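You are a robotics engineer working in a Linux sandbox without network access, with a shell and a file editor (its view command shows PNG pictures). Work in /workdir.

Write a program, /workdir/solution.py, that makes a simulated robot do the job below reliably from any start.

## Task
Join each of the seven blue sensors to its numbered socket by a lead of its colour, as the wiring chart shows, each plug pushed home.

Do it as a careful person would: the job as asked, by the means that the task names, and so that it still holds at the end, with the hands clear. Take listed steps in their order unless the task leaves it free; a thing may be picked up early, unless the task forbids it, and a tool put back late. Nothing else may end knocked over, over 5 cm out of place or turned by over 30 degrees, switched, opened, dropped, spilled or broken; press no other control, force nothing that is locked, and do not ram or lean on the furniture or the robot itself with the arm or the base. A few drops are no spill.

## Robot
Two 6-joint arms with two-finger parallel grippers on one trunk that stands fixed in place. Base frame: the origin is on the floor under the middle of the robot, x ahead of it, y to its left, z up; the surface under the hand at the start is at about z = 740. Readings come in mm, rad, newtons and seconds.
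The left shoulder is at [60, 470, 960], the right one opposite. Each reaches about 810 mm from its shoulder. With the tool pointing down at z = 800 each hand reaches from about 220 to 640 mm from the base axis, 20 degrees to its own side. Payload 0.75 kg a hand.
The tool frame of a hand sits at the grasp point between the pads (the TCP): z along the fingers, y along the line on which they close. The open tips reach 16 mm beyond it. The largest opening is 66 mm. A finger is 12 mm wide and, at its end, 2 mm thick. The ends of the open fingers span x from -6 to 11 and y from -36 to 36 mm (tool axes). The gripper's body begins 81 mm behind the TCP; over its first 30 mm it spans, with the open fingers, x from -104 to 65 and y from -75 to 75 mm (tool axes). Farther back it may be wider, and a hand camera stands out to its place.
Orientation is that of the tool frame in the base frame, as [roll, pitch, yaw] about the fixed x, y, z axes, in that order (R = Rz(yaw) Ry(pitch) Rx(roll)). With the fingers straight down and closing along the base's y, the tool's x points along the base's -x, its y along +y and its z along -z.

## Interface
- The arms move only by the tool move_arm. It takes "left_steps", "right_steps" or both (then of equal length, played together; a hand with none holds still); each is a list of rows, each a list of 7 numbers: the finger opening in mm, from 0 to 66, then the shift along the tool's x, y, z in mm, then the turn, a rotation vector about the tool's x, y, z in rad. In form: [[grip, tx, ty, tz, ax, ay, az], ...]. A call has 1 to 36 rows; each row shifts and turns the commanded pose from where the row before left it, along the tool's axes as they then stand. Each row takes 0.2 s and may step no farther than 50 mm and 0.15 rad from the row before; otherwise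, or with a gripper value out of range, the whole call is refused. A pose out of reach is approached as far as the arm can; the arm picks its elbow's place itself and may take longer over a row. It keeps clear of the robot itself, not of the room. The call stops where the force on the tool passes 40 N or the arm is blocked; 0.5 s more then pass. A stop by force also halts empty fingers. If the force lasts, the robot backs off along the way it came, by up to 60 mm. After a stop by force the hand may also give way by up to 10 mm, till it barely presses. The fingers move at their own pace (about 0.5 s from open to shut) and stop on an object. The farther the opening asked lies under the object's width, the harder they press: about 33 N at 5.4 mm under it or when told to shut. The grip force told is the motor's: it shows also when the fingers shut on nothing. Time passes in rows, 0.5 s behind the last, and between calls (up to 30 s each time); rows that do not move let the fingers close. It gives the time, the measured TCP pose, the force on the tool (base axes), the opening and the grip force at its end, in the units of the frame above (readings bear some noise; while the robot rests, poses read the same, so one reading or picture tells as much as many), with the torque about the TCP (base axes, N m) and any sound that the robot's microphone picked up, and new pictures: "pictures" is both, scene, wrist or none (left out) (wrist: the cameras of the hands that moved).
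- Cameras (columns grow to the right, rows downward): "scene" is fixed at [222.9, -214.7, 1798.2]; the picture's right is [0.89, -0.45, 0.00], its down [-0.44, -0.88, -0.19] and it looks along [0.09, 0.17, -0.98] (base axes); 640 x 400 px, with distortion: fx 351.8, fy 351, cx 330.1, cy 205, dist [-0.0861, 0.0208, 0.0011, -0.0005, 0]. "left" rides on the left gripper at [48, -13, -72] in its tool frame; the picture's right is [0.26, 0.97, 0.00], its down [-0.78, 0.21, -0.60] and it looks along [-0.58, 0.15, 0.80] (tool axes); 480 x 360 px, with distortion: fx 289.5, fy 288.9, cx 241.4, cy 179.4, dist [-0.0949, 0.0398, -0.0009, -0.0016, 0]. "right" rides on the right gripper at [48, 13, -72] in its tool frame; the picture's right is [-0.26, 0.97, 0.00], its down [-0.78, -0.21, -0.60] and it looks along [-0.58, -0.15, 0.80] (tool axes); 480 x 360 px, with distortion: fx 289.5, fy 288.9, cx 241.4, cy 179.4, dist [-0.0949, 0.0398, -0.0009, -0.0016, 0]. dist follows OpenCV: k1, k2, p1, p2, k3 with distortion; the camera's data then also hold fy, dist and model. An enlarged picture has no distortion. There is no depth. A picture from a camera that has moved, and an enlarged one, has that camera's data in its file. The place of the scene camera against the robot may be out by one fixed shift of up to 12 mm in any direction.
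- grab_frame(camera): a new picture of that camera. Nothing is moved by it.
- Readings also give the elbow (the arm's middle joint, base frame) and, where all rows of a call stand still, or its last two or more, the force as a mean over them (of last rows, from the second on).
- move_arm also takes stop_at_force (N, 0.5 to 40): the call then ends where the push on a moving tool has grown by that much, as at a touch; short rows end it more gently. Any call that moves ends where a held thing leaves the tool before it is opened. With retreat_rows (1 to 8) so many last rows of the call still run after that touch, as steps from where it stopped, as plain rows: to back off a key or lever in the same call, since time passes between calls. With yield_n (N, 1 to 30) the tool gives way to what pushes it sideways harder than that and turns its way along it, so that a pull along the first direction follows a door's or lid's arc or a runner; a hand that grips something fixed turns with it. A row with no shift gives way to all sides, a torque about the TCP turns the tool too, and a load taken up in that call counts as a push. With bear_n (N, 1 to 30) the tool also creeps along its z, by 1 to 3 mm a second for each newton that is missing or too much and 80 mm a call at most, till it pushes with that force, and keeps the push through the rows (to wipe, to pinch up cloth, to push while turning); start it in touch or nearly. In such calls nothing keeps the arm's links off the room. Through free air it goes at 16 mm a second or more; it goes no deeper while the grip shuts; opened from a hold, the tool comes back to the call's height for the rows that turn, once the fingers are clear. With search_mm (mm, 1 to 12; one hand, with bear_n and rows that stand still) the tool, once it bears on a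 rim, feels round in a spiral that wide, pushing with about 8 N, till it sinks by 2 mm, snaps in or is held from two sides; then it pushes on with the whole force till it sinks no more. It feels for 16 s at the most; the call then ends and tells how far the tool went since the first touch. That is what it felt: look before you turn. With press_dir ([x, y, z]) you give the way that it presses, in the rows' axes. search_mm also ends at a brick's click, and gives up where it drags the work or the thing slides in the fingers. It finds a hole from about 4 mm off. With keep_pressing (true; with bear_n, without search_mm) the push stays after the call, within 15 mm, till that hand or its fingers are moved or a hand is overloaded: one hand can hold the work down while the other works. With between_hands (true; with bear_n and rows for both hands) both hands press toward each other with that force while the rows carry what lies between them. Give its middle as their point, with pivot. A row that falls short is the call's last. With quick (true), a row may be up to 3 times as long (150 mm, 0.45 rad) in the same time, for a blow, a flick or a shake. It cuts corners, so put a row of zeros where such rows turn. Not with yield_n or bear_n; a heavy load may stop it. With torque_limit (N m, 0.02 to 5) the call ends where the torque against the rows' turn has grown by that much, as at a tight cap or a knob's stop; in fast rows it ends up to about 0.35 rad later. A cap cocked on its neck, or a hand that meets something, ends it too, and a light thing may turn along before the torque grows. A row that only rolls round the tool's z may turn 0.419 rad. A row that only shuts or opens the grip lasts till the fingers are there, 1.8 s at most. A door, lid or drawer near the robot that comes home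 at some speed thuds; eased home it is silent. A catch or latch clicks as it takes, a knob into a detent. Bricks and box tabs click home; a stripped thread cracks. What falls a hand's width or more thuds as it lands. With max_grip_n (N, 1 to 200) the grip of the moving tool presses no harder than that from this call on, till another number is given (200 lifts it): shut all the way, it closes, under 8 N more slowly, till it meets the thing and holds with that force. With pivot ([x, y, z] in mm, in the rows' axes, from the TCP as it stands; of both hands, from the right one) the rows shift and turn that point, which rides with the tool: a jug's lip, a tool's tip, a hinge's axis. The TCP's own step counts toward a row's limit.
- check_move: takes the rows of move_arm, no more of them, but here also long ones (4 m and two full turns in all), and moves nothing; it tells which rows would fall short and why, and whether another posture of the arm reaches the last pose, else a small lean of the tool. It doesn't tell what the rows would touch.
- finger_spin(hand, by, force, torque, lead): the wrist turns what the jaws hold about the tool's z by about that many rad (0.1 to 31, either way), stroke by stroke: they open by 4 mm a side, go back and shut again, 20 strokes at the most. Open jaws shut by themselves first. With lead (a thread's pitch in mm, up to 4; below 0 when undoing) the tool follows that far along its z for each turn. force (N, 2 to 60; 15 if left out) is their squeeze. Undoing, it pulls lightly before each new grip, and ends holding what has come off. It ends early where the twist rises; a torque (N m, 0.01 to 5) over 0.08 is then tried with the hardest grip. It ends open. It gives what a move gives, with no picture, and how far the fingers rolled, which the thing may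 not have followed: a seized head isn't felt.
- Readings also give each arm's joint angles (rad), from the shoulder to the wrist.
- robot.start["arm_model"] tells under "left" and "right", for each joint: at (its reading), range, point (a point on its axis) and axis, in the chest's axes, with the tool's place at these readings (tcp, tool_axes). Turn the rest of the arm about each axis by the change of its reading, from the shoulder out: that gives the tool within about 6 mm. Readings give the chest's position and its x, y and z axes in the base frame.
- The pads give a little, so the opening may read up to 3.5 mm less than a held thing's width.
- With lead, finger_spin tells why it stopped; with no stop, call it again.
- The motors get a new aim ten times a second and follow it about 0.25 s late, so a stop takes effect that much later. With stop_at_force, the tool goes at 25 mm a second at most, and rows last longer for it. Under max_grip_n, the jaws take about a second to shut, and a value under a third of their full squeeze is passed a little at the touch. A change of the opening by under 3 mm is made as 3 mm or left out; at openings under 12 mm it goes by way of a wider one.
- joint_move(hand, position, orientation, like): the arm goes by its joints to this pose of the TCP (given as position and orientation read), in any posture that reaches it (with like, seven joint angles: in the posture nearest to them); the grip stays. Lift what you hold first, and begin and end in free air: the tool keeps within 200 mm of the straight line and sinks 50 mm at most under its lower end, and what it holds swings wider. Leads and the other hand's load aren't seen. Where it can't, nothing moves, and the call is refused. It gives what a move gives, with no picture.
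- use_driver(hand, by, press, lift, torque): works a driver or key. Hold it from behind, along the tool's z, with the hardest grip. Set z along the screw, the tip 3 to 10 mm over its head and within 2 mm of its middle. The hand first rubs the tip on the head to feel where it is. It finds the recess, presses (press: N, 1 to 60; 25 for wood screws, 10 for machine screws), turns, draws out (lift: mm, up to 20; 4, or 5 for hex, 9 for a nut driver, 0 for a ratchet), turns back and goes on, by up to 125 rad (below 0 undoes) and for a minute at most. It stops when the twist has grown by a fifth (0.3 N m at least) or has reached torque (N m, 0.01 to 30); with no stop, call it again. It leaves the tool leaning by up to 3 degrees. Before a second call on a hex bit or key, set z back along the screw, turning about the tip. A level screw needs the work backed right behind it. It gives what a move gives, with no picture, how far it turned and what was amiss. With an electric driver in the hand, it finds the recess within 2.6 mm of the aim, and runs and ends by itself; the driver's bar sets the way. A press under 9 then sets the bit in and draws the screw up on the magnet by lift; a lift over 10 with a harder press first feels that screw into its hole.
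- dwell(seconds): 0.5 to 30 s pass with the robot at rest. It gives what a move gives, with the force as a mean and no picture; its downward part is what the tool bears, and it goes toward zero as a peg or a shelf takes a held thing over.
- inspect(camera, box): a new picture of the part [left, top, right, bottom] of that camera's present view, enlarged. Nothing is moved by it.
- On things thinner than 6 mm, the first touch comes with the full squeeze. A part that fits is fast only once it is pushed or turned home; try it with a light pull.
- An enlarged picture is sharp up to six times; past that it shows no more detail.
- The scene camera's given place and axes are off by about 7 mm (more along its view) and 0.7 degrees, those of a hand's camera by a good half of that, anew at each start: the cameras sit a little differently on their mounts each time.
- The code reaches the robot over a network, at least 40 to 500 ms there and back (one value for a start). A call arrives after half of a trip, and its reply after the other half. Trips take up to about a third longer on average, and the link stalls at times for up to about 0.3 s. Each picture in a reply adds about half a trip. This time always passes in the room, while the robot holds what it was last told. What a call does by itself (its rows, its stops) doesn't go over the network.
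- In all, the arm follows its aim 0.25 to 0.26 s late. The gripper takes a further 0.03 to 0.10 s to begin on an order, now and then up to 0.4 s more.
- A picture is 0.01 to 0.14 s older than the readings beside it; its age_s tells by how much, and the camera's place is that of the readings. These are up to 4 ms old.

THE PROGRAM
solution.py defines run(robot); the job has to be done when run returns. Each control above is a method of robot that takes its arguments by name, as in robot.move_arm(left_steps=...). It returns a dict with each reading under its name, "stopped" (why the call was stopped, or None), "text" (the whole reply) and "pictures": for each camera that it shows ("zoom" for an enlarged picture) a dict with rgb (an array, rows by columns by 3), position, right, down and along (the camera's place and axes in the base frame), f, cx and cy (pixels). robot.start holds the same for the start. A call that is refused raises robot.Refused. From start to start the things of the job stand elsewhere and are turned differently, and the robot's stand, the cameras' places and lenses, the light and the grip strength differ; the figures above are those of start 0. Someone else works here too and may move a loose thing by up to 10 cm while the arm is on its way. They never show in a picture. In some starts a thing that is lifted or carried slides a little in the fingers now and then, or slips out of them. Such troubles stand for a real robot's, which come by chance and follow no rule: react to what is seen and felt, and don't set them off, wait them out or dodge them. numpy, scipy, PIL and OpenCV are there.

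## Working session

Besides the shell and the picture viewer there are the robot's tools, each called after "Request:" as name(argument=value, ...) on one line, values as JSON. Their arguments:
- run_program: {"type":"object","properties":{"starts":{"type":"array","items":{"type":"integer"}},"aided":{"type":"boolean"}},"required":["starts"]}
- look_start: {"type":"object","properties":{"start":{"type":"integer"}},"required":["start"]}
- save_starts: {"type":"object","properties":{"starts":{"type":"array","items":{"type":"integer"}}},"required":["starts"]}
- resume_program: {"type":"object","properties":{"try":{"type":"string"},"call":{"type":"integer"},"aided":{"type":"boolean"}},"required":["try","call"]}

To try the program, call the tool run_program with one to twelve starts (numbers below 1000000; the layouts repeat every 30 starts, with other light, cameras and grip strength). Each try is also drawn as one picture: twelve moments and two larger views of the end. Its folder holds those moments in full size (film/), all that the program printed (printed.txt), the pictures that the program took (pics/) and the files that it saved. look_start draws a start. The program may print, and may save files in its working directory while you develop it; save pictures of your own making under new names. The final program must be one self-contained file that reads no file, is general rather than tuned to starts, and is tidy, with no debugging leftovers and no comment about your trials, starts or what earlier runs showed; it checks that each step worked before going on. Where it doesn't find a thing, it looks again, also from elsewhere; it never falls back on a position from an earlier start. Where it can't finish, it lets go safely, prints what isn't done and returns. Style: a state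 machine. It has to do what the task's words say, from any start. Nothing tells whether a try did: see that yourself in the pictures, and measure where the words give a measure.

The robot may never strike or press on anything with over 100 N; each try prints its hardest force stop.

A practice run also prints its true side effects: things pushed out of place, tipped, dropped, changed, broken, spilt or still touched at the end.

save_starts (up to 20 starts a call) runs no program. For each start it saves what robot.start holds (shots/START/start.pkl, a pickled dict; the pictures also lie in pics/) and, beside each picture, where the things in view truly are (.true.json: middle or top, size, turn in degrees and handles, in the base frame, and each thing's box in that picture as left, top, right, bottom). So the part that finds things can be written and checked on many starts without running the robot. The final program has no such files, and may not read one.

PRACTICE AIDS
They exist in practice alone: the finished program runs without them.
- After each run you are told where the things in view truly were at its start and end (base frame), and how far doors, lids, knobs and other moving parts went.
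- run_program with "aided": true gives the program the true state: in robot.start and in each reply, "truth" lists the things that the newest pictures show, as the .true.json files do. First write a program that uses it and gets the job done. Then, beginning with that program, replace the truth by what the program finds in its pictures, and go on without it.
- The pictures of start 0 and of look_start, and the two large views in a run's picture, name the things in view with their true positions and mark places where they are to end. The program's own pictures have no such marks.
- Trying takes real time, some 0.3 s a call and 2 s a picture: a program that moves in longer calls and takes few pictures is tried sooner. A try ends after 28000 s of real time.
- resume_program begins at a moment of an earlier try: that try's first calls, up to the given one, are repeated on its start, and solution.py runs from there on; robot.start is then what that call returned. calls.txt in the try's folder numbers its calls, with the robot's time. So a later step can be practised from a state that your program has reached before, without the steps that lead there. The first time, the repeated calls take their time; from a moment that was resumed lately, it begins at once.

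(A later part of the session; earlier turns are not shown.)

```bash
cd /workdir && cat src/f_arm.py src/g_rig.py
```

```text
# ---------------------------------------------------------------- the arms

# Balls (x, y, z, radius) that fill the hand behind the fingers' ends, in tool axes.
HAND_BALLS = np.array([[x, y, -97, 19] for x in (-12, 12) for y in (-58, -20, 20, 58)]
                      + [[0, -17, -52, 17], [0, 17, -52, 17], [50, 0, -92, 16], [-48, 0, -108, 20],
                         [-83, -8, -100, 22], [-83, 8, -100, 22], [0, 0, -140, 36], [0, 0, -195, 38]], float)
DESK_FRONT, DESK_TOP = 182.0, 835.0


def jacobian(hand, q):
    pose = forward(hand, q)
    return np.stack([pose_change(pose, forward(hand, q + s)) / 1e-5 for s in 1e-5 * np.eye(6)], 1)


def with_tool_at(hand, q, place):
    """Joint angles with the wrist as in q that put the tool at a place, or as near as they can."""
    q = q.copy()
    for _ in range(12):
        p = forward(hand, q)[0]
        if np.linalg.norm(place - p) < 0.05:
            break
        J = np.stack([(forward(hand, q + s)[0] - p) / 1e-4 for s in 1e-4 * np.eye(6)[:3]], 1)
        q[:3] += np.clip(np.linalg.solve(J.T @ J + 200 * np.eye(3), J.T @ (place - p)), -0.3, 0.3)
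        q[:3] = np.clip(q[:3], JOINT_LOW[:3] + 0.03, JOINT_HIGH[:3] - 0.03)
    return q


def box_distance(points, low, high):
    d = np.maximum(np.asarray(low) - points, points - np.asarray(high))
    return np.linalg.norm(np.maximum(d, 0), axis=-1) + np.minimum(d.max(-1), 0)


class Arm:
    """One arm. It is steered in joint angles, each led by what friction and sag hold it back."""

    DRAG = np.array([1.8, 12.0, 6.5, 2.0, 3.0, 2.0]) * 1e-3
    SAG = np.array([0.0, 15.0, 5.0, 2.0, -1.0, 0.0]) * 1e-3
    FINE = np.array([0.5, 0.7, 0.8, 3.0, 2.0, 4.0]) * 1e-3
    STIFFNESS = np.array([55.0, 350.0, 300.0, 100.0, 48.0, 13.0]) * 1e3

    def __init__(self, start, hand, calibration):
        self.hand, self.side, self.calibration = hand, SIDE[hand], calibration
        self.take(start)
        self.told, self.opening = self.reading, 66.0
        self.lead = np.stack([-self.DRAG, self.DRAG]) - self.SAG
        view, (p, R) = View(start["pictures"][hand]), forward(hand, self.q)
        self.lens, self.mount = view, (R.T @ (view.p - p), R.T @ view.R)
        self.light = np.median(view.rgb[:len(view.rgb) // 2], axis=(0, 1))
        self.grip = self.held = None
        self.adrift = False  # a stop has left the told pose unknown

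    def take(self, reply):
        def value(name):
            return np.array(reply[f"{self.hand}_{name}"], float)

        self.reading = value("position"), Rotation.from_euler("xyz", value("orientation")).as_matrix()
        self.q = self.merged(np.delete(value("joint angles"), 2), self.reading)
        self.force, self.gap = value("contact_force"), float(value("finger_gap"))

    def merged(self, q, pose):
        """The joint angles that best agree with a reading of them and one of the tool's pose."""
        weights = 5e-4 / np.array([0.15, 0.15, 0.15, 8e-4, 8e-4, 8e-4])
        J = jacobian(self.hand, q) * weights[:, None]
        gap = pose_change(forward(self.hand, q), pose) * weights
        return q + np.linalg.solve(J.T @ J + np.eye(6), J.T @ gap)

    @property
    def holds(self):
        return self.grip is not None and self.grip.gaps[0] < self.gap < self.grip.gaps[1]

    @property
    def pose(self):
        return self.calibration.tool(self.hand, self.q)

    @property
    def camera(self):
        return self.calibration.camera(self.hand, self.q, self.mount)

    def joints(self, pose):
        """Joint angles for a pose, or None if it is out of reach."""
        q = self.calibration.joints(self.hand, *pose)
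        return q if q is not None and (q > JOINT_LOW + 0.02).all() and (q < JOINT_HIGH - 0.02).all() else None

    def placed(self, place, q=None):
        """Joint angles that take the tool to a place, with the wrist as it is, or as in q."""
        return with_tool_at(self.hand, self.q if q is None else q, np.array(place, float))

    def balls(self, q):
        """Middles and radii of balls that fill the hand and the forearm."""
        p, R = self.calibration.tool(self.hand, q)
        elbow = shoulder(self.hand) + rot(2, self.side * q[0]) @ rot(1, q[1]) @ UPPER_ARM
        forearm = np.linspace(elbow, p - R[:, 2] * HAND_LENGTH, 7)[:-1]
        return np.vstack([p + HAND_BALLS[:, :3] @ R.T, forearm]), np.r_[HAND_BALLS[:, 3], [36.0] * 6]

    def way(self, start, end, shares):
        """Joint angles on the way on which the tool goes straight and the wrist's joints turn evenly."""
        a, b = forward(self.hand, start)[0], forward(self.hand, end)[0]
        return [with_tool_at(self.hand, start + (end - start) * s, a + (b - a) * s) for s in shares]

    def led(self, q, way):
        share = 0.5 + 0.5 * np.clip(way / self.FINE, -1, 1) ** 3
        return q + self.lead[0] * (1 - share) + self.lead[1] * share

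    def learn_lead(self, goal, way):
        miss = np.clip(goal - self.q, -0.008, 0.008) * np.array([0.6, 0.7, 0.7, 0.2, 0.3, 0.2])
        self.lead[0] += miss * np.where(way < 0, 1, 0.5)
        self.lead[1] += miss * np.where(way > 0, 1, 0.5)


class Grip:
    """A way to hold a lead: the place (mm from the plug's tip), whether the tip points to the hand
    camera's side (1) or away from it (-1), and the finger gaps that show it to be held."""

    def __init__(self, place, sign, gaps):
        self.place, self.sign, self.gaps = place, sign, gaps

    def pose(self, plug, toward, angle, depth):
        """The tool pose with the fingers coming along toward, at an angle to the plug's tip."""
        across = unit(toward - (toward @ plug.axis) * plug.axis)
        z = np.sin(angle) * across - np.cos(angle) * plug.axis
        x = -self.sign * (np.sin(angle) * plug.axis + np.cos(angle) * across)
        R = np.stack([x, np.cross(z, x), z], 1)
        return plug.at(self.place) - R @ [2.5, 0, depth], R


BY_PLUG = Grip(31.0, 1, (9.5, 16.5))
BY_CABLE = Grip(66.0, -1, (1.0, 7.0))


# ---------------------------------------------------------------- moving and looking

class Setback(Exception):
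    """A step did not work out."""


class Rig:
    """Both arms and the cameras, with what is known of the things that the arms must keep off."""

    READY = np.array([0.45, -0.17, 1.65, 0.0, 1.68, 0.0])
    PARKED = np.array([2.3, -0.17, 1.65, 0.0, 1.68, 0.0])

    def __init__(self, robot):
        self.robot, self.calibration = robot, Calibration()
        self.arms = [Arm(robot.start, hand, self.calibration) for hand in HANDS]
        self.scene = View(robot.start["pictures"]["scene"])
        self.panel = self.chart = None
        self.heard = ""

    def other(self, arm):
        return self.arms[1 - self.arms.index(arm)]

    def call(self, control, **arguments):
        reply = getattr(self.robot, control)(**arguments)
        for arm in self.arms:
            arm.take(reply)
        self.heard += " ".join(line for line in reply["text"].splitlines() if line.startswith("heard"))
        return reply

    def play(self, aims, **options):
        """Takes each arm through its list of aims, given as joint angles or as told poses."""
        rows, told = {arm: [] for arm in aims}, {arm: arm.told for arm in aims}
        for step in zip(*aims.values()):
            poses = {arm: aim if isinstance(aim, tuple) else forward(arm.hand, aim) for arm, aim in zip(aims, step)}
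            sizes = [np.linalg.norm(pose_change(told[arm], pose).reshape(2, 3), axis=1) for arm, pose in poses.items()]
            for left in range(1 + int((np.array(sizes) / [48, 0.145]).max()), 0, -1):
                for arm, pose in poses.items():
                    p, R = told[arm]
                    shift, turning = pose_change(told[arm], pose).reshape(2, 3) @ R / left
                    shift, turning = shift.round(1), turning.round(3)  # the steps that the robot takes
                    rows[arm].append([arm.opening, *shift.tolist(), *turning.tolist()])
                    told[arm] = p + R @ shift, R @ turn(turning)
        for k in range(0, max(map(len, rows.values())), 36):
            steps = {arm.hand + "_steps": rows[arm][k:k + 36] for arm in rows}
            reply = self.call("move_arm", **steps, **options)
            if reply["stopped"]:
                for arm in aims:
                    arm.told, arm.adrift = arm.reading, True
                raise Setback(f"the arm was stopped ({reply['stopped']})")
        for arm in aims:
            arm.told = told[arm]
        self.check_grips()

    def check_grips(self):
        for arm in self.arms:
            if arm.grip and not arm.holds:
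                raise Setback(f"the {arm.hand} hand doesn't hold the lead")

    def reach(self, arm, goal):
        """Joint angles for a goal that is given as a pose or as joint angles."""
        q = arm.joints(goal) if isinstance(goal, tuple) else goal
        if q is None:
            raise Setback(f"the {arm.hand} arm can't reach there")
        return q

    def go(self, goals, speed=150.0, smooth=False):
        """Moves arms straight to their goals, together; smoothly, for a hanging lead's sake."""
        ends = {arm: self.reach(arm, goal) for arm, goal in goals.items()}
        seconds = max(max(np.linalg.norm(forward(arm.hand, q)[0] - arm.reading[0]) / speed,
                          abs(q - arm.q).max() * 300 / speed) for arm, q in ends.items())
        count = int(np.clip(seconds / 0.2, 21, 36)) if smooth else 1 + int(seconds / 0.2)
        shares = np.arange(1, count + 1) / count
        if smooth:
            shares -= np.sin(2 * np.pi * shares) / (2 * np.pi)
        aims = {}
        for arm, q in ends.items():
            way = arm.way(arm.q, q, shares[:-1]) + [q]
            aims[arm] = [arm.led(b, b - a) for a, b in zip([arm.q] + way, way)]
        self.play(aims)

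    def clearance(self, arm, q):
        """How far the arm stays from the bench, the desk, the panel, the chart and the other arm."""
        middles, radii = arm.balls(q)
        others, their_radii = self.other(arm).balls(self.other(arm).q)
        gaps = [middles[:, 2] - TABLE, box_distance(middles, (-300, -650, 0), (DESK_FRONT, 650, DESK_TOP)),
                (np.linalg.norm(middles[:, None] - others, axis=2) - their_radii).min(1)]
        gaps += [thing.distance(middles) for thing in (self.panel, self.chart) if thing]
        return (np.min(gaps, axis=0) - radii).min()

    def travel(self, arm, goal):
        """Moves an empty hand to a goal, by a way that keeps clear of things."""
        end = self.reach(arm, goal)
        if arm.q[0] > 2.0:
            self.swing(arm, self.READY)
        a, b = arm.reading[0], forward(arm.hand, end)[0]
        wanted = min(self.clearance(arm, arm.q) - 3, self.clearance(arm, end) - 3, 25)
        best = None
        for level, aside in ((0, 0), (950, 0), (1050, 0), (1050, 120), (1150, 120), (1100, 240)):
            stops = [arm.q, end]
            if level:
                shift = np.array([0, -arm.side * aside, 0])
                stops[1:1] = [arm.placed(np.r_[p[:2], max(p[2], level)] + shift, q) for q, p in ((arm.q, a), (end, b))]
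            room = min(self.clearance(arm, q) for pair in zip(stops, stops[1:])
                       for q in arm.way(*pair, np.linspace(0, 1, 9)))
            if best is None or room > best[0]:
                best = room, stops
            if room >= wanted:
                break
        for q in best[1][1:]:
            if abs(q - arm.q).max() > 0.03 or q is end:
                self.go({arm: q})

    def swing(self, arm, q):
        """A joint move through free air, after which the told pose is known exactly."""
        p, R = forward(arm.hand, q)
        reply = self.call("joint_move", hand=arm.hand, position=p.tolist(), like=np.insert(q, 2, 0).tolist(),
                          orientation=Rotation.from_matrix(R).as_euler("xyz").tolist())
        arm.adrift = bool(reply["stopped"])
        arm.told = arm.reading if arm.adrift else (p, R)
        if arm.adrift:
            raise Setback(f"the arm was stopped ({reply['stopped']})")

    def look_at(self, arm, point, azimuth, lean, distance):
        """Brings a point into the half of the hand camera's picture that the fingers leave free."""
        R = leaning(arm.side * azimuth * DEGREE, lean * DEGREE)
        place = point - R @ (unit(arm.mount[1] @ [0, -0.36, 1]) * distance + arm.mount[0])
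        for _ in range(30):
            q = arm.joints((place, R))
            if q is not None and q[2] > 0.5:
                break
            place = place + 10 * unit((shoulder(arm.hand) + [200, 0, 0] - place) * [1, 1, 0])
        arm.opening = 8.0
        self.travel(arm, (place, R))

    def park(self, arm):
        """Takes an arm back over the robot's desk, out of the scene camera's way."""
        if arm.q[0] < 2.0:
            self.travel(arm, self.READY)
            self.swing(arm, self.PARKED)

    def creep(self, arm, pose):
        """A short move that also learns how far each joint has to be led."""
        goal = self.reach(arm, pose)
        way = goal - arm.q
        self.play({arm: [arm.led(goal, way)]})
        arm.learn_lead(goal, way)

    def settle(self, arm, pose, within, point=(0, 0, 0), tries=8):
        """Creeps up to a pose, till a point of the tool is within these distances (level, height)."""
        for _ in range(tries):
            p, R = arm.pose
            miss = p + R @ point - pose[0] - pose[1] @ point
            if np.hypot(*miss[:2]) < within[0] and abs(miss[2]) < within[1]:
                return
            self.creep(arm, pose)

    def peck(self, arm, told):
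        """Lifts the tool and lets it down to a told pose, always by the same way, so that the
        joints' friction holds it back alike each time."""
        across = unit(np.cross(UP, told[0] - shoulder(arm.hand)))
        way = np.array([(4, 34), (9, 35), (8, 28), (5, 22), (2.5, 16), (0, 10), (0, 5), (0, 0)]) @ [across, UP]
        raised = inverse(arm.hand, *told) - [0, 0.045, 0, 0, 0, 0]
        self.play({arm: [raised] + [moved(told, shift) for shift in way]})

    def press(self, arm, told, force):
        """Aims beyond a told pose by as much as makes the tool push with this force."""
        J = jacobian(arm.hand, arm.q)
        aim = nudged(told, J @ (J[:3].T @ force / arm.STIFFNESS))
        self.play({arm: [aim, aim]})

    def set_fingers(self, arm, opening, grip=None, force=200):
        arm.opening, arm.grip = float(opening), grip
        self.play({arm: [arm.told]}, max_grip_n=force)

    def shut_on(self, arm, grip, plug, gently=False):
        """Grips a lead; gently and with the joints eased, where the fingers may brush something fixed."""
        if gently:
            self.play({arm: [arm.led(arm.q, 0)]})
            self.set_fingers(arm, 0, force=7)
        arm.held = Plug(plug.colour, plug.tip, plug.axis).seen_from(arm.pose)
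        self.set_fingers(arm, 0, grip)
        log("shut", arm.hand, arm.gap, arm.held.tip, arm.held.axis)  #D

    def let_go(self, arm, back):
        arm.held = None
        self.set_fingers(arm, 28)
        p, R = arm.reading
        self.go({arm: arm.placed(p - back * R[:, 2])}, 100)

    def picture(self, arm=None, corner=None, zoom=1.0):
        """A picture from an arm's camera or the scene camera, or the part from a corner on, enlarged."""
        lens, name = (arm.lens, arm.hand) if arm else (self.scene, "scene")
        if zoom < 1.1:
            view = View(self.robot.grab_frame(camera=name)["pictures"][name])
        else:
            size = lens.size / zoom
            corner = np.clip(corner, 0, lens.size - size)
            box = np.round(np.r_[corner, corner + size]).astype(int).tolist()
            view = View(self.robot.inspect(camera=name, box=box)["pictures"]["zoom"])
        if arm:
            R = view.R @ arm.mount[1].T
            arm.q = arm.merged(arm.q, (view.p - R @ arm.mount[0], R))
        view.p, view.R = arm.camera if arm else (self.scene.p, self.scene.R)
        return view

    def close_up(self, arm, point, radius):
        """A picture of all that lies within a radius of a point."""
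        lens, pose = (arm.lens, arm.camera) if arm else (self.scene, (self.scene.p, self.scene.R))
        pixels = lens.project(point + radius * np.vstack([pose[1].T[:2], -pose[1].T[:2]]), pose)
        zoom = min((lens.size / np.ptp(pixels, axis=0)).min(), 6.0)
        return self.picture(arm, (pixels.min(0) + pixels.max(0) - lens.size / zoom) / 2, zoom)

    def cover(self, points, zoom):
        """Enlarged scene pictures that together show all these points."""
        views, size = [], self.scene.size / zoom
        pixels = self.scene.project(points)
        pixels = pixels[self.scene.inside(pixels, 3)]
        while len(pixels):
            first = pixels[pixels[:, 0].argmin()]
            corners = np.clip(first - 3 - np.outer(np.linspace(0, 1, 9), [0, size[1] - 6]), 0, self.scene.size - size)
            shown = (abs(pixels - corners[:, None] - size / 2) <= size / 2 - 2).all(2)
            k = shown.sum(1).argmax()
            views.append(self.picture(None, corners[k], zoom))
            pixels = pixels[~shown[k]]
        return views

    def free_half(self, arm):
        """Two enlarged pictures that show what lies beyond a hand's fingers."""
        return [self.picture(arm, (share * arm.lens.size[0], 0), 2.0) for share in (0, 0.5)]

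    def sight(self, arm, enough=45):
        """Corrects the calibration by an arm's picture of the panel. Returns the picture with the
        camera's pose as the picture itself tells it, or None if it doesn't show the panel."""
        view = self.picture(arm)
        J, spread = self.calibration.spread(arm.hand, arm.q, arm.mount)
        fit = PanelFit(view, self.panel, spread + np.diag(np.r_[[1.5] * 3, [0.006] * 3] ** 2))
        d, _, count = fit.best()
        log("sight", arm.hand, count, d * DEG)  #D
        keepsight(view, d, count >= enough, arm)  #D
        if count < enough:
            return None
        held = arm.held and arm.held.carried(arm.pose).seen_from(arm.camera)
        self.calibration.learn(J, spread, *fit_pose(view, spread, *fit.edges(d, 2), 0.6, d)[:2])
        arm.held = held and held.carried(arm.camera).seen_from(arm.pose)
        view.p, view.R = nudged((view.p, view.R), d)
        return view

    def find_plug(self, arm, guess, reaches, swing, lying=False, held=False):
        """Looks for a plug near a guess with an arm's camera. The reaches are sideways, along the plug
        and toward the camera. Returns None if it isn't there."""
        middle = guess.at(31.0)
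        view = self.close_up(arm, guess.at(24.0), max(reaches[0] + 20, reaches[1] + 32))
        distance = np.linalg.norm(middle - view.p)
        front = UP if lying else unit(np.cross(guess.axis, np.cross(view.p - middle, guess.axis)))
        side = unit(np.cross(front, guess.axis))
        middles = lattice(middle, (side, guess.axis, front if lying else unit(view.p - middle)), reaches,
                          (1.5, 2.0, 0.08 * distance))
        axes = unit(lattice(guess.axis, (side, front), (0.1, swing) if held else (swing, 0), (0.12, 0.2)))
        spread = np.diag([16.0, 16.0, 4.0]) if lying else 0.06 * distance
        best = None
        for exposure in (1.0, 1.5, 0.7):
            finder = PlugFinder(view, exposure * arm.light, view.f[0] / distance)
            for rough in finder.best(guess.colour, middles, axes, 3, held):
                if best and best.score > 0.55:
                    break
                plug = fit_plug(view, rough, rough, spread, 0.25)
                plug.score *= finder.scores(plug.colour, plug.tip[None], plug.axis[None], held)[0]
                log("   cand", exposure, round(rough.score, 2), round(plug.score, 2), plug.at(31.0) - middle, plug.axis)  #D
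                if plug.score > (best.score if best else 0.2):
                    best = plug
            if best and best.score > 0.55:
                break
        keep(view, guess, best, arm.light)  #D
        return best

    def measure_held(self, arm):
        """Looks how the plug sits in the fingers. A poor view doesn't overrule a better one."""
        if arm.grip is not BY_PLUG:
            return
        for reaches, swing in (((3, 8, 6), 0.3), ((3, 16, 12), 0.9)):
            known = arm.held.carried(arm.pose)
            if plug := self.find_plug(arm, known, reaches, swing, held=True):
                change = max(np.linalg.norm(plug.at(along) - known.at(along)) for along in (0.0, 40.0))
                if plug.score >= max(min(known.score, 0.65), min(0.2 + 0.1 * change, 0.55)):
                    arm.held = plug.seen_from(arm.pose)
            log("held", arm.hand, arm.gap, arm.held.tip, arm.held.axis, plug and round(plug.score, 2) or 0)  #D
            if arm.held.score > 0.45:
                break
```

```bash
cd /workdir && cat src/h_pick.py src/i_hole.py src/z_dev.py
```

```text
# ---------------------------------------------------------------- taking a lead from the bench

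def awkwardness(q):
    """A cost for postures with the arm stretched, the wrist straight or a joint near its limit."""
    if q is None:
        return np.inf
    room = np.minimum(q - JOINT_LOW, JOINT_HIGH - q)
    return (10 * max(0.9 - q[2], 0) ** 2 + 40 * max(0.55 - q[4], 0) ** 2
            + 100 * (np.maximum(0.15 - room, 0) ** 2).sum())


class Pick:
    """A way to take a lead from the bench."""

    def __init__(self, arm, grip, plug, angle, skew, tilt):
        self.arm, self.grip, self.plug, self.angle, self.skew, self.tilt = arm, grip, plug, angle, skew, tilt
        self.opening = (30.0 if grip is BY_PLUG else 22.0) + 16 * abs(skew)

    def gripped(self):
        """The plug as the closing fingers will turn it."""
        place = np.r_[self.plug.at(self.grip.place)[:2], self.plug.at(31.0)[2]]
        axis = rot(2, self.skew) @ unit(self.plug.axis * [1, 1, 0])
        return Plug(self.plug.colour, place - self.grip.place * axis, axis)

    def pose(self, height=0.0):
        """The tool pose at a height on the way down to the grip."""
        plug = self.gripped()
        down = turn(self.tilt * plug.axis) @ -UP
        return moved(self.grip.pose(plug, down, self.angle, 10.5 if self.grip is BY_PLUG else 9.0), -height * down)

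    def clutter(self, survey):
        """A cost for what else would come between the fingers."""
        (p, R), plug, half = self.pose(), self.plug, self.opening / 2
        middle, ways = p + R @ [2.5, 0, 10], np.stack([unit(R[:, 0] * [1, 1, 0]), R[:, 1]])
        swept = lattice(middle, ways, (10, half + 4), (2, 1))
        beside = abs(np.cross(swept - plug.tip, plug.axis)[:, 2]) > (10 if self.grip is BY_PLUG else 6)
        covered = sum(survey.share(c, swept) * (beside | (c != plug.colour)) for c in COLOURS).mean()
        caught = (abs((survey.strands(plug) - middle[:2]) @ ways[:, :2].T) < [11, half + 1]).all(1).any()
        return 40 * covered + 7 * caught


def best_pick(rig, survey, plug, arm, grip):
    best = np.inf, None
    angles = (55,) if grip is BY_PLUG else (80, 70, 58, 46)
    options = sorted((0.004 * (a - angles[0]) ** 2 + 0.002 * s * s + 0.008 * t * t, a, s, t) for a in angles
                     for s in (0, -15, 15, -30, 30, -42, 42) for t in (0, -14, 14, -24, 24))
    for cost, *turns in options:
        if cost >= best[0]:
            break
        pick = Pick(arm, grip, plug, *np.multiply(turns, DEGREE))
        q = arm.joints(pick.pose())
        cost += max(awkwardness(q), awkwardness(arm.joints(pick.pose(45))))
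        if cost < best[0] and (room := rig.clearance(arm, q)) > -3:
            cost += 0.1 * max(8 - room, 0) ** 2 + pick.clutter(survey)
            best = min(best, (cost, pick), key=lambda option: option[0])
    return best


# ---------------------------------------------------------------- plugging and unplugging

TIP_BIAS = 1.7  # a held plug's tip lies this much farther from the hand than its outline suggests
DETENT, SEATED = 7.0, 11.0  # how deep the tip goes till it meets the catch, and till it is home


def upright(held, tip, azimuth):
    """The tool pose, facing an azimuth, that stands a held plug on its tip at a place."""
    R = leaning(azimuth, np.arccos(-held.axis[2]), -np.sign(held.axis[0]))
    R = onto(R @ held.axis, UP) @ R
    return tip - R @ held.tip, R


def sits_well(held):
    """Whether a plug lies so in the fingers that it can be pushed home."""
    free = ([11, 0, 16] - held.tip) @ held.axis
    return free > SEATED + 0.5 and 38 * DEGREE < np.arccos(-held.axis[2]) < 76 * DEGREE and held.axis[0] < 0


class HoleWork:
    """The work of one hand at one hole of the panel, coming from an azimuth."""

    def __init__(self, rig, arm, hole, azimuth):
        self.rig, self.arm, self.hole, self.azimuth = rig, arm, hole, azimuth
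        self.place, self.ahead = rig.panel.holes[hole], heading(azimuth)
        self.touching = None  # the told pose at which the plug's tip is level with the hole's rim
        self.middle = None  # where the hole's middle was felt, from where it was seen

    def aim(self):
        """Looks where the hole lies for the arm as it now stands."""
        if view := self.rig.sight(self.arm):
            p, R = self.arm.camera
            self.place = p + R @ ((self.rig.panel.holes[self.hole] - view.p) @ view.R)

    def miss(self, along=0.0):
        """How far a point of the held plug is from where it would be with the tip at the hole."""
        return self.arm.held.carried(self.arm.pose).at(along) - along * UP - self.place + TIP_BIAS * self.ahead

    @property
    def depth(self):
        return -self.miss()[2]

    def hover(self, height, back=0.0, speed=100):
        tip = self.place + height * UP - back * self.ahead
        self.rig.go({self.arm: upright(self.arm.held, tip, self.azimuth)}, speed)

    def insert(self):
        """Pecks lightly at the hole with the held plug till it enters, and then pushes it home. Each
        touch may shift the plug in the fingers, so it is measured anew for each peck."""
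        rig, arm = self.rig, self.arm
        spots = lattice(np.zeros(3), np.eye(3)[:2], (3.5, 3.5), (0.25, 0.25))
        near = np.linalg.norm(spots[:, None] - spots, axis=2) < 1.2
        chances = 1 / (1 + (spots ** 2).sum(1) / 2) ** 2.5
        hindered, run_ups = False, itertools.cycle((70, 35, 100))
        for attempt in range(12):
            self.hover(130 if attempt == 0 or hindered else 32, 15)
            arm.held.score = min(0.8 * arm.held.score, 0.5)
            rig.measure_held(arm)
            if not sits_well(arm.held):
                raise Setback("the plug has shifted in the fingers")
            if hindered:  # coming in low pushes a cable aside that lies over the hole
                back = next(run_ups)
                self.hover(120, back)
                self.hover(12, back)
                self.hover(10, -5, 50)
            target = spots[(near @ chances).argmax()]
            landed = self.peck(target)
            log("  peck", self.hole, target, landed)  #D
            hindered = landed[2] > 1 or np.linalg.norm((landed - target)[:2]) > 2.5 or attempt % 4 == 3
            if landed[2] < 2.5 and np.hypot(*landed[:2]) < 3.5:
                if not self.enters():
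                    chances *= 1 - 0.6 * (np.linalg.norm((spots - landed)[:, :2], axis=1) < 1.2)
                elif self.push_home():
                    log("SEATED", self.hole, arm.hand, arm.held.colour, self.miss() @ rot(2, self.azimuth))  #D
                    return
                else:
                    hindered = True
                self.pull_out()
            snap(rig, arm, "fail")  #D
        raise Setback("the plug doesn't go home")

    def peck(self, target):
        """Tries the way down in the air first, and then lets the tip down on a spot near the hole.
        Returns where it has landed."""
        rig, arm = self.rig, self.arm
        self.hover(22)
        self.aim()
        self.hover(12, TIP_BIAS, 50)
        told = moved(arm.told, -4 * UP)
        rig.peck(arm, told)
        self.aim()
        rig.measure_held(arm)
        told, rig.heard = moved(told, target - self.miss() - 3.5 * UP), ""
        rig.peck(arm, told)
        landed = self.miss()
        self.touching, self.middle = moved(told, (3.5 - landed[2]) * UP), (target + landed) / 2
        return landed

    def bear(self, force, advance):
        """Pushes the plug with a force, expecting it to go so much deeper, and keeps the grip over the
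        hole's middle, lest the plug jam. The elbow is left out of that: it sticks in so small a move."""
        arm = self.arm
        self.rig.press(arm, moved(self.touching, -min(self.depth + advance, 10.5) * UP), -force * UP)
        drift, tilt = (self.miss(31.0) - self.middle)[:2], np.cross(arm.held.carried(arm.pose).axis, UP)
        J, weights = jacobian(arm.hand, arm.q) * [1, 1, 0, 1, 1, 1], np.array([1, 1, 1, 25, 25, 8])
        change = np.linalg.lstsq(J * weights[:, None], np.r_[-drift, 0, tilt] * weights, rcond=None)[0]
        self.touching = nudged(self.touching, 0.8 * J @ change)
        log("    push", force, round(self.depth, 1), drift, np.degrees(arm.held.carried(arm.pose).axis[:2]), self.rig.heard)  #D

    def enters(self):
        for force, least in ((5, 1.6), (10, 4.2)):
            self.bear(force, 2.0)
            if self.depth < least:
                return False
        return True

    def push_home(self):
        """Pushes harder and harder till the plug snaps in. One that sticks is gripped anew."""
        for attempt in range(2):
            for force in (5, 10, 14, 17, 20, 23)[0 if attempt else 2:]:
                self.bear(force, 0.8)
                if "snap" in self.rig.heard:
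                    self.bear(min(force + 2, 20), 0.0)
                    break
            self.rig.press(self.arm, moved(self.touching, -self.depth * UP), 2 * UP)
            if "snap" in self.rig.heard:
                return True
            snap(self.rig, self.arm, "fail")  #D
            self.grip_standing(self.arm.held.colour, min(self.depth, DETENT))
        return False

    def standing(self, colour, depth):
        """A plug that stands in the hole, and the tool pose that grips it."""
        plug = Plug(colour, self.place - depth * UP - TIP_BIAS * self.ahead, UP)
        return plug, BY_PLUG.pose(plug, self.ahead, 57 * DEGREE, 5.0)

    def grip_standing(self, colour, depth):
        rig, arm = self.rig, self.arm
        plug, pose = self.standing(colour, depth)
        rig.set_fingers(arm, 22)
        rig.go({arm: moved(pose, 6 * UP)}, 50)
        rig.go({arm: pose}, 50)
        rig.settle(arm, pose, (1.0, 1.2), tries=4)
        rig.shut_on(arm, BY_PLUG, plug, gently=True)
        sinking = np.linalg.solve(jacobian(arm.hand, arm.q), np.r_[-5 * UP, 0, 0, 0])
        self.touching = moved(forward(arm.hand, arm.led(arm.q, sinking)), depth * UP)
        self.middle = self.miss(31.0)

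    def pull_out(self):
        """Pulls harder and harder till the plug is out: a plain lift would cant it in the hole."""
        for force in (-8, -14, -20, -26, -32):
            if self.depth < 1.6:
                return
            self.bear(force, -2.0)
        if self.depth > 1.6:
            raise Setback("the plug doesn't come out")

    def unplug(self, colour):
        """Takes a seated plug out of the hole. Returns False if there is none."""
        rig, arm = self.rig, self.arm
        pose = self.standing(colour, SEATED)[1]
        arm.opening = 8.0
        rig.travel(arm, moved(pose, 70 * UP - 120 * pose[1][:, 2]))
        rig.go({arm: moved(pose, -45 * pose[1][:, 2])}, 100)
        self.aim()
        try:
            self.grip_standing(colour, SEATED)
        except Setback:
            if arm.adrift:
                raise
            rig.let_go(arm, 110)
            return False
        self.pull_out()
        self.hover(100, 0, 60)
        rig.measure_held(arm)
        return True


import pickle, traceback, time
np.set_printoptions(precision=1,suppress=True,linewidth=200,formatter={'float':lambda v:f'{v:.2f}' if abs(v)<1.5 else f'{v:.1f}'})
LOG=open('log.txt','w'); DEG=np.r_[1,1,1,57.3,57.3,57.3]; G={'n':0,'clock':0,'calls':0}
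def log(*a): print(*a,file=LOG,flush=True)
def now(): return f"t{G['clock']:.0f}#{G['calls']}"
def dump(name,view,**kw):
    G['n']+=1; d={k:v for k,v in view.__dict__.items() if k in ('p','R','f','c','dist','size')}; d['rgb']=cv2.imencode('.png',view.rgb)[1]; d.update(kw)
    rig=G['job'].rig; pickle.dump((name,'',d,rig.panel.__dict__ if rig.panel else None),open(f"p{G['n']:03d}_{name}.pkl",'wb'))
def pl(p): return p and (p.colour,p.tip,p.axis,p.score)
def keep(view,guess,best,light): dump('plug',view,guess=pl(guess),best=pl(best),light=light); log(f"   p{G['n']:03d}")
def keepsight(view,d,ok,arm):
    if G.get('full') or not ok: dump('sight',view,d=d); log(f"   p{G['n']:03d}")
def keepsurvey(S,best):
    k=best[-1] if len(best)>1 else None; log('survey',round(best[0],1),f"s{G['n']+1:03d}",' '.join(f'{p.colour[0]}{p.score:.2f}' for p in S.plugs))
    im=np.clip(S.rgb[:,:,::-1]*(130/np.median(S.rgb)),0,255).astype(np.uint8).copy()
    for p in S.plugs: cv2.circle(im,tuple((p.at(0.)[:2]-S.low).astype(int).tolist()),5,(0,0,255) if k and p is k.plug else (255,0,0),2)
    G['n']+=1; cv2.imwrite(f"s{G['n']:03d}.jpg",im.transpose(1,0,2)[::-1,::-1])
def snap(rig,arm,name):
    if G.get('full') or name=='fail': dump(name,rig.picture(arm),best=pl(arm.held.carried(arm.pose)) if arm.held else None)
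def overview(rig,force=False):
    if True: dump('s',rig.close_up(None,rig.panel.world([-50,0,850]),230))
def setback(job,e):
    log('SETBACK',e,'|',*[f'{a.hand[0]} {a.pose[0].round()} {a.gap}' for a in job.rig.arms]); rig=job.rig
    if rig.panel:
        dump('x',rig.picture())
        for a in rig.arms:
            if a.q[0]<2: dump('x',rig.picture(a))
    log(f"   p{G['n']:03d}")
class Spy:
    def __init__(s,robot): s.r=robot; s.start=robot.start; s.Refused=robot.Refused
    def __getattr__(s,name):
        def f(**kw):
            r=getattr(s.r,name)(**kw); G['calls']+=1; G['clock']=r.get('clock',G['clock'])
            extra=[l for l in r.get('text','').split('\n') if l and not l.startswith(('left','right','chest','clock','stops so','new pic','enlarged','heard: snap'))]
            if name not in ('inspect','grab_frame') and (r['stopped'] or extra): log('NOTE',now(),name,r['stopped'],extra)
            return r
        return f
class Pk(pickle.Pickler):
    def persistent_id(s,o):
        if isinstance(o,Spy): return 'SPY'
        if o is BY_PLUG: return 'BY_PLUG'
        if o is BY_CABLE: return 'BY_CABLE'
        if isinstance(o,type) and globals().get(o.__name__) is o and o.__module__==__name__: return o.__name__
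        if isinstance(o,np.ndarray) and o.size>50000: return 'NONE'
class Up(pickle.Unpickler):
    def persistent_load(s,k): return G['spy'] if k=='SPY' else None if k=='NONE' else globals()[k]
def checkpoint(job,state):
    log('==',state,now()); Pk(open(f"c{G['calls']:04d}_{state}.ck",'wb')).dump((job,state,G['n'],G['calls']))
def run(robot):
    t=time.time(); G['spy']=Spy(robot); G['full']=FULL; state='find_panel'
    if RESUME:
        import io,base64
        job,state,G['n'],G['calls']=Up(io.BytesIO(base64.b64decode(RESUME))).load()
    else: job=Job(G['spy'])
    G['job']=job
    try: job.run(state)
    except Exception as e:
        log(traceback.format_exc()); print('EXC',repr(e))
        for a in job.rig.arms: log(a.hand,a.pose[0],a.q,a.gap); dump('end',job.rig.picture(a))
    overview(job.rig,True); print('done',job.done,now(),round(time.time()-t))
```

```bash
cd /workdir && cat src/a_geom.py src/c_plug.py
```

```text
import contextlib
import functools
import itertools

import cv2
import numpy as np
from scipy import ndimage
from scipy.optimize import least_squares, linear_sum_assignment
from scipy.spatial.transform import Rotation

HANDS = ("left", "right")
SIDE = {"left": -1, "right": 1}
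UP = np.array([0.0, 0.0, 1.0])
TABLE = 740.0
DEGREE = np.pi / 180


def unit(v):
    v = np.asarray(v, float)
    return v / np.linalg.norm(v, axis=-1, keepdims=True)


def turn(rotvec):
    return cv2.Rodrigues(np.asarray(rotvec, float))[0]


def turn_of(R):
    return Rotation.from_matrix(R).as_rotvec()


def rot(axis, a):
    c, s = np.cos(a), np.sin(a)
    if axis == 0:
        return np.array([[1, 0, 0], [0, c, -s], [0, s, c]])
    if axis == 1:
        return np.array([[c, 0, s], [0, 1, 0], [-s, 0, c]])
    return np.array([[c, -s, 0], [s, c, 0], [0, 0, 1]])


def heading(azimuth):
    return np.array([np.cos(azimuth), np.sin(azimuth), 0.0])


def onto(a, b):
    """The least rotation that turns one direction into another."""
    axis = np.cross(a, b)
    return turn(axis / np.sinc(np.arccos(np.clip(a @ b, -1, 1)) / np.pi))


def leaning(azimuth, lean, side=1):
    """Tool axes with the fingers leaning from straight down toward an azimuth.
    With side 1 the hand camera is on the underside, with -1 on the upper side."""
    h = heading(azimuth)
    z = np.sin(lean) * h - np.cos(lean) * UP
    x = -side * (np.cos(lean) * h + np.sin(lean) * UP)
    return np.stack([x, np.cross(z, x), z], 1)


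# ---------------------------------------------------------------- arm kinematics

UPPER_ARM = np.array([60.0, 0.0, 300.0])
FOREARM = 300.0
HAND_LENGTH = 199.7
TOOL_AT_ZERO = np.array([[0, 0, 1.0], [0, 1, 0], [-1, 0, 0]])
JOINT_LOW = np.array([-3.054, -1.815, 0.3, -3.054, -1.833, -3.054])
JOINT_HIGH = np.array([3.054, 1.222, 3.107, 3.054, 2.199, 3.054])


def shoulder(hand):
    return np.array([60.0, -470.0 * SIDE[hand], 960.0])


def forward(hand, q):
    s = SIDE[hand]
    upper = rot(2, s * q[0]) @ rot(1, q[1])
    fore = upper @ rot(1, q[2] - np.pi / 2)
    R = fore @ rot(0, s * q[3]) @ rot(1, q[4]) @ rot(0, s * q[5]) @ TOOL_AT_ZERO
    return shoulder(hand) + upper @ UPPER_ARM + fore[:, 0] * FOREARM + R[:, 2] * HAND_LENGTH, R


def inverse(hand, p, R, bend=1):
    """Joint angles for a tool pose (bend: sign of the wrist's pitch), or None."""
    s = SIDE[hand]
    w = p - R[:, 2] * HAND_LENGTH - shoulder(hand)
    length, crook = np.linalg.norm(UPPER_ARM), np.arctan2(UPPER_ARM[0], UPPER_ARM[2])
    c = (w @ w - length ** 2 - FOREARM ** 2) / (2 * length * FOREARM)
    if abs(c) > 1:
        return None
    e = np.arccos(c)
    waist = np.arctan2(w[1], w[0])
    lift = np.arctan2(np.hypot(w[0], w[1]), w[2]) - crook - np.arctan2(
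        FOREARM * np.sin(e), length + FOREARM * np.cos(e))
    M = (rot(2, waist) @ rot(1, lift + e + crook - np.pi / 2)).T @ R @ TOOL_AT_ZERO.T
    return np.array([s * waist, lift, e + crook, s * np.arctan2(bend * M[1, 0], -bend * M[2, 0]),
                     bend * np.arccos(np.clip(M[0, 0], -1, 1)),
                     s * np.arctan2(bend * M[0, 1], bend * M[0, 2])])


# ---------------------------------------------------------------- cameras

class View:
    """A picture with its camera: place p and axes R (right, down, along as columns)."""

    def __init__(self, picture):
        self.rgb = np.asarray(picture["rgb"])
        self.p = np.array(picture["position"], float)
        u, _, v = np.linalg.svd(np.stack([picture[k] for k in ("right", "down", "along")], 1))
        self.R = u @ v
        self.f = np.array([picture["f"], picture.get("fy", picture["f"])], float)
        self.c = np.array([picture["cx"], picture["cy"]], float)
        dist = picture.get("dist")
        self.dist = np.zeros(5) if dist is None else np.array(dist, float)
        self.size = np.array(self.rgb.shape[1::-1])

    def project(self, points, pose=None):
        p, R = pose or (self.p, self.R)
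        d = (np.asarray(points, float) - p) @ R
        z = np.maximum(d[..., 2], 1.0)
        x, y = np.clip(d[..., 0] / z, -3, 3), np.clip(d[..., 1] / z, -3, 3)
        k1, k2, p1, p2, _ = self.dist
        r2 = np.minimum(x * x + y * y, 2.0)
        g = 1 + k1 * r2 + k2 * r2 * r2
        return np.stack([x * g + 2 * p1 * x * y + p2 * (r2 + 2 * x * x),
                         y * g + p1 * (r2 + 2 * y * y) + 2 * p2 * x * y], -1) * self.f + self.c

    def rays(self, pixels):
        n = (np.asarray(pixels, float).reshape(-1, 1, 2) - self.c) / self.f
        n = cv2.undistortPointsIter(n, np.eye(3), self.dist, None, None, (3, 20, 1e-8))[:, 0]
        return np.c_[n, np.ones(len(n))] @ self.R.T

    def on_level(self, pixels, z):
        d = self.rays(pixels)
        return self.p + d * ((z - self.p[2]) / d[:, 2])[:, None]

    def inside(self, pixels, margin=0):
        return ((pixels >= margin) & (pixels <= self.size - 1 - margin)).all(-1)

    def sample(self, points, image=None):
        return sample(self.rgb if image is None else image, self.project(points))


def sample(image, pixels):
    """Bilinear samples of an image at an array of pixel positions."""
    flat = np.asarray(pixels, np.float32).reshape(-1, 2)
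    grid = np.zeros(((len(flat) // 512 + 1) * 512, 2), np.float32)
    grid[:len(flat)] = flat
    out = cv2.remap(image, grid.reshape(-1, 512, 2), None, cv2.INTER_LINEAR,
                    borderMode=cv2.BORDER_REPLICATE)
    return out.reshape(len(grid), -1)[:len(flat)].reshape(pixels.shape[:-1] + image.shape[2:])


def nudged(pose, d):
    """A pose shifted by d[:3] and turned about its own place by d[3:]."""
    return pose[0] + d[:3], turn(d[3:]) @ pose[1]


def moved(pose, shift):
    return pose[0] + shift, pose[1]


def pose_change(a, b):
    return np.r_[b[0] - a[0], turn_of(b[1] @ a[1].T)]


# ---------------------------------------------------------------- plugs

COLOURS = ("yellow", "orange", "black")
# A plug's outline: (distance from its tip, radius) of tip, nut, body, shoulder and sleeve.
TIP_END, NUT_END, BODY_END, PLUG_END = 10.5, 21.6, 40.4, 51.5
OUTLINE = (((1.5, 3.8), (8.5, 3.8)), ((TIP_END, 7.3), (NUT_END, 7.3)),
           ((23.5, 6.92), (BODY_END, 6.92)), ((BODY_END, 6.92), (44.3, 3.97)),
           ((44.3, 3.97), (PLUG_END, 3.1)))
PLUG_LEVEL = TABLE + 7.2


def ramp(x, low, high):
    return np.clip((x - low) / (high - low), 0, 1).astype(np.float32)


def colour_maps(rgb, light):
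    """How much each pixel looks like each lead colour; light is the bench's colour."""
    r, g, b = np.moveaxis(rgb.astype(np.float32) / np.float32(light), -1, 0)
    warm = ramp((r - b) / (r + 0.12), 0.3, 0.55)
    hue = ramp((g - b) / np.maximum(r - b, 0.02), 0.38, 0.56)
    dark = ramp(np.maximum(np.maximum(r, g), b * 0.9), 0.62, 0.42) * (1 - warm)
    return {"yellow": warm * hue, "orange": warm * (1 - hue), "black": dark}


class Plug:
    """A plug's tip and the unit vector from there to its cable."""

    def __init__(self, colour, tip, axis, score=0.0):
        self.colour, self.tip, self.axis, self.score = colour, np.array(tip, float), unit(axis), score

    def at(self, s):
        return self.tip + np.multiply.outer(s, self.axis)

    def seen_from(self, pose):
        return Plug(self.colour, (self.tip - pose[0]) @ pose[1], self.axis @ pose[1], self.score)

    def carried(self, pose):
        return Plug(self.colour, pose[0] + pose[1] @ self.tip, pose[1] @ self.axis, self.score)


def probes(radius, places, offsets):
    """Points on the side of a plug that faces the eye: along its axis, sideways, to the front."""
    return np.array([[s, t, np.sqrt(max(radius ** 2 - t * t, 0))] for s in places for t in offsets])


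def flanks(places, inner, outer):
    return probes(0, places, (-inner, inner)), probes(0, places, (-outer, outer))


TIP_PROBES = probes(3.8, (2, 4, 6), (-2, 0, 2))
NUT_PROBES = probes(7.3, (13, 16, 19), (-4.5, -1.5, 1.5, 4.5))
BODY_PROBES = np.vstack([probes(6.9, (25, 29, 33, 38), (-4.5, 0, 4.5)), probes(3.6, (45, 49), (0,))])
# Pairs of probes on either side of an edge: round the tip, round the nut and round the body.
EDGE_PROBES = (flanks((2, 5), 2.2, 5.8), (probes(3.8, (2,), (-1.5, 1.5)), probes(0, (-4,), (-1.5, 1.5))),
               (probes(7.3, (19.5,), (-3, 0, 3)), probes(6.9, (24,), (-3, 0, 3))),
               flanks((14, 18), 5.5, 9.5), flanks((27, 37), 5.0, 9.0), flanks((47, 50), 1.6, 6.0))


class PlugFinder:
    """Scores poses of a plug against a picture."""

    def __init__(self, view, light, per_mm, shade=None):
        self.view = view
        rgb = cv2.GaussianBlur(view.rgb, (0, 0), max(0.6, 0.6 * per_mm))
        self.maps = colour_maps(rgb, light if shade is None else shade[..., None] * light)
        self.tones = np.sqrt(rgb.astype(np.float32) / np.float32(light) + 0.03)

    def scores(self, colour, tips, axes, held=False):
        """At most 1. Fingers hide the flanks of a held plug."""
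        side = unit(np.cross(axes, self.view.p - tips))
        frames = np.stack([axes, side, np.cross(side, axes)], 1)

        def look(image, points):
            return sample(image, self.view.project(tips[:, None] + points @ frames))

        edges = [ramp(np.linalg.norm(look(self.tones, a) - look(self.tones, b), axis=2), 0.05, 0.35).mean(1)
                 for a, b in EDGE_PROBES[:4 if held else 6]]
        tip = look(self.maps["black"], TIP_PROBES).mean(1)
        nut = 1 - (0.6 if colour == "black" else 1) * look(self.maps[colour], NUT_PROBES).mean(1)
        body = look(self.maps[colour], BODY_PROBES).mean(1)
        return np.sqrt((0.1 + 0.9 * tip) * nut) * body * np.mean(edges, axis=0)

    def best(self, colour, middles, axes, count=1, held=False):
        """The best plugs, well apart, with their bodies' middles at any of these points and along any
        of these axes."""
        pixels = self.view.project(middles)
        middles = middles[(sample(self.maps[colour], pixels) > 0.3) & self.view.inside(pixels)]
        if not len(middles):
            return []
        scores = np.stack([self.scores(colour, middles - 31.0 * axis, np.tile(axis, (len(middles), 1)), held)
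                           for axis in axes], 1)
        top, plugs = scores.max(1), []
        while len(plugs) < count and top.max() > 0.1:
            k = top.argmax()
            axis = axes[scores[k].argmax()]
            plugs.append(Plug(colour, middles[k] - 31.0 * axis, axis, float(top[k])))
            top[np.linalg.norm(np.cross(middles - middles[k], unit(middles[k] - self.view.p)), axis=1) < 9] = 0
        return plugs


def lattice(middle, directions, reaches, steps):
    """A grid of points about a middle, out to these reaches along these directions."""
    ranges = [np.linspace(-r, r, 2 * int(np.ceil(r / s)) + 1) for r, s in zip(reaches, steps)]
    return middle + np.stack(np.meshgrid(*ranges), -1).reshape(-1, len(ranges)) @ np.array(directions)


def plug_edges(plug, eye):
    """Points on the edges that the plug shows to the eye, with outward directions and parts."""
    a, w = plug.axis, eye - plug.tip
    level = w @ a
    distance = np.linalg.norm(w - level * a)
    front = (w - level * a) / distance
    side = np.cross(a, front)
    points, outward, parts = [], [], []
    for part, ((s0, r0), (s1, r1)) in enumerate(OUTLINE):
        t = np.linspace(0, 1, (7, 7, 11, 4, 6)[part] + 2)[1:-1]
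        s, r, slope = s0 + t * (s1 - s0), r0 + t * (r1 - r0), (r1 - r0) / (s1 - s0)
        cos = np.clip((r + slope * (level - s)) / distance, -0.95, 0.95)
        for sign in (-1, 1):
            radial = cos[:, None] * front + sign * np.sqrt(1 - cos ** 2)[:, None] * side
            points.append(plug.at(s) + r[:, None] * radial)
            outward.append(unit(radial - slope * a))
            parts += [part] * len(t)
    rings = ((0.0, 3.0, 0.7, np.sign(level), 5), (TIP_END, 7.3, 0.45, 1, 7), (NUT_END, 7.3, 0.9, 1, 11))
    for part, (s, r, span, near, count) in enumerate(rings, 5):
        t = np.linspace(-span, span, count)
        points.append(plug.at(s) + r * (near * np.cos(t)[:, None] * front + np.sin(t)[:, None] * side))
        outward.append(np.tile(-a, (count, 1)))
        parts += [part] * count
    return np.vstack(points), np.vstack(outward), np.array(parts)


def edge_offsets(strength, offsets):
    """Sub-sample place and height of each row's strongest peak."""
    k = 1 + strength[:, 1:-1].argmax(1)
    rows = np.arange(len(k))
    a, b, c = strength[rows, k - 1], strength[rows, k], strength[rows, k + 1]
    shift = np.clip(0.5 * (a - c) / np.minimum(a - 2 * b + c, -1e-6), -0.5, 0.5)
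    return offsets[k] + shift * (offsets[1] - offsets[0]), np.where((b >= a) & (b >= c), b, 0)


def fit_plug(view, start, prior, spread, swing):
    """Refines a plug's pose on the picture's edges. The prior pose holds it with these spreads
    (mm, a number or a matrix; rad). The score becomes the share of edge points that fit."""
    image = np.sqrt(cv2.GaussianBlur(view.rgb.astype(np.float32), (0, 0), 0.7) + 4)
    sideways = unit(np.cross(prior.axis, view.p - prior.tip))
    tilts = np.stack([sideways, np.cross(prior.axis, sideways)])
    middle = prior.at(25.0)

    def plug_of(x):
        axis = unit(prior.axis + x[3:] @ tilts)
        return Plug(prior.colour, middle + x[:3] - 25.0 * axis, axis)

    x = np.r_[start.at(25.0) - middle, tilts @ start.axis / (start.axis @ prior.axis)]
    info = np.zeros((5, 5))
    info[:3, :3] = np.linalg.inv(spread if np.ndim(spread) else np.eye(3) * spread ** 2)
    info[3:, 3:] = np.eye(2) / swing ** 2
    per_mm = view.f[0] / np.linalg.norm(middle - view.p)
    steps = np.diag([0.01] * 3 + [3e-4] * 2)
    for reach in (2.5, 2.0, 1.2, 0.8, 0.6):
        points, outward, parts = plug_edges(plug_of(x), view.p)
        pixels = view.project(points)
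        normals = unit(view.project(points + 0.05 * outward) - pixels)
        span = max(reach * per_mm, 2.0)
        offsets = np.arange(-span, span + 0.1, 0.5)
        line = pixels[:, None] + offsets[:, None] * normals[:, None]
        step = sample(image, line + 0.7 * normals[:, None]) - sample(image, line - 0.7 * normals[:, None])
        strength = np.linalg.norm(step, axis=2)
        dark_inside = np.isin(parts, (0, 5)) | (np.isin(parts, (2, 3, 4, 7)) & (prior.colour == "black"))
        strength[dark_inside] = np.maximum(step[dark_inside].sum(2), 0) / 3 ** 0.5
        strength[parts == 6] = np.maximum(-step[parts == 6].sum(2), 0) / 3 ** 0.5
        if prior.colour != "black":
            coloured = np.isin(parts, (2, 3, 4, 7))
            strength[coloured] = np.maximum(step[coloured] @ np.float32([-0.8, 0, 0.8]), 0)
        found, height = edge_offsets(strength * (1 - 0.3 * (offsets / span) ** 2), offsets)
        targets = pixels + found[:, None] * normals
        trust = ramp(height, 0.35, 1.2) * view.inside(pixels, 3) * np.where(parts == 1, 0.3, 1)

        def residual(y):
            return ((view.project(plug_edges(plug_of(y), view.p)[0]) - targets) * normals).sum(1) / per_mm

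        for _ in range(3):
            r = residual(x)
            J = np.stack([(residual(x + s) - r) / s.sum() for s in steps], 1)
            w = trust / (1 + (r / (0.35 * reach)) ** 2) ** 2 / 0.15 ** 2
            x = x - np.linalg.solve(info + J.T @ (J * w[:, None]), info @ x + J.T @ (w * r))
    plug = plug_of(x)
    r = residual(x)
    plug.score = float(((abs(r) < max(0.3, 0.8 / per_mm)) & (trust > 0.1))[parts != 1].mean())
    return plug
```

```bash
cd /workdir && cat pk; ./pk 048_start92 '/CHOSE 5/,/CHOSE 6/' 170 | grep -v 'watch\|held\|sight\|cand' | head -120
```

```text
#!/bin/bash
cat runs/$1*/log.txt | grep -v "cand\|^   p[0-9]\|^sight\|^  File\|^    [a-oq-z^]\|^watch" | sed 's/right //; s/  */ /g; s/\[ /[/g; s/ \]/]/g; s/heard: //; s/\(\.[0-9]\)[0-9]\b/\1/g' | cut -c1-${3:-110} | tr '\n' ';' | sed 's/; push /|/g; s/; T / T/g' | tr ';' '\n' | sed -n "${2:-1,\$}p"
CHOSE 5 0.0 left 66.0 black [570.2 143.3 747.2] [80.0 0.0 0.0]
== pick_up t898#464
down [0.6 0.6 0.9]
shut left 2.4 [-63.2 -1.0 21.5] [0.9 -0.0 -0.1]
== hang_lead t938#477
== take_hanging t962#481
take 0.0 [0.8 0.5 0.0]
shut 12.9 [28.4 1.2 21.7] [-0.8 0.0 -0.5]
== plug_sensor t995#498
 peck 12 [0.0 0.0 0.0] [0.0 0.4 -1.7]|5 3.2 [0.3 0.3] [0.4 0.3] |10 5.7 [0.1 0.4] [0.2 0.4] |14 6.9 [0.3 0.3] [0.1 0.3] |17 7.6 [0.3 0.5] [-0.0 0.1] |20 7.5 [0.3 0.8] [-0.0 0.0] |23 7.5 [0.3 0.8] [-0.0 0.0] 
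shut 15.0 [27.2 1.4 22.3] [-0.8 -0.0 -0.5]|5 3.7 [0.2 0.2] [-0.8 -0.3] |10 3.7 [0.9 0.0] [-0.2 -0.1] |14 3.8 [1.0 0.1] [-0.0 -0.1] |17 3.8 [1.0 0.2] [0.0 0.0] |20 3.8 [1.2 0.3] [0.2 0.0] |23 3.7 [1.2 0.4] [-0.0 0.1] 
shut 15.7 [26.7 -0.2 21.9] [-0.8 -0.0 -0.5]|-8 1.2 [0.4 -0.1] [-0.0 0.0] 
NOTE t1072#547 move_arm stopped in row 4 (hand): the force on the tool passed its limit at 40 N (the readings are from after the stop)
 the commanded pose is now the meas
SETBACK the arm was stopped (stopped in row 4 (hand): the force on the tool passed its limit at 40 N (the readings are from after the stop)
 the commanded pose is now the
== recover t1072#550
== hang_lead t1074#551
NOTE t1078#552 move_arm None ['pop']
== take_hanging t1088#556
take 0.0 [0.8 0.5 0.0]
shut 12.9 [27.4 -0.4 22.1] [-0.8 0.0 -0.5]
== plug_sensor t1109#569
 peck 12 [0.0 0.0 0.0] [-0.0 0.1 -1.8]|5 3.2 [0.2 -0.0] [0.6 0.0] |10 5.9 [0.2 0.1] [0.3 0.2] |14 7.0 [0.1 0.2] [0.1 0.3] |17 11.4 [0.2 0.4] [-0.2 0.4] snap|19 11.3 [0.2 0.6] [-0.3 0.2] snap
SEATED 12 black [0.5 0.0 -11.1]
== hand_over t1157#592
take 0.0 [0.9 0.3 0.0]
shut 13.3 [29.4 0.3 22.0] [-0.8 0.0 -0.5]
== plug_socket t1182#607
 peck 3 [0.0 0.0 0.0] [0.0 -0.1 -2.1]|5 3.5 [0.0 0.4] [0.3 0.5] |10 5.9 [0.4 -0.0] [0.6 0.1] |14 10.5 [0.6 0.0] [0.5 -0.1] snap|16 11.1 [0.4 -0.0] [0.4 -0.2] snap
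SEATED 3 black [0.1 -0.3 -11.0]
== choose_lead t1220#629
leads y2 o1 y2
survey 0.0 s112 o0.9 y0.9 y0.8 y0.8 y0.8 b0.5 b0.4 o0.3 y0.3
CHOSE 6 0.0 left 66.0 yellow [272.4 73.9 747.2] [80.0 0.0 0.0]
```

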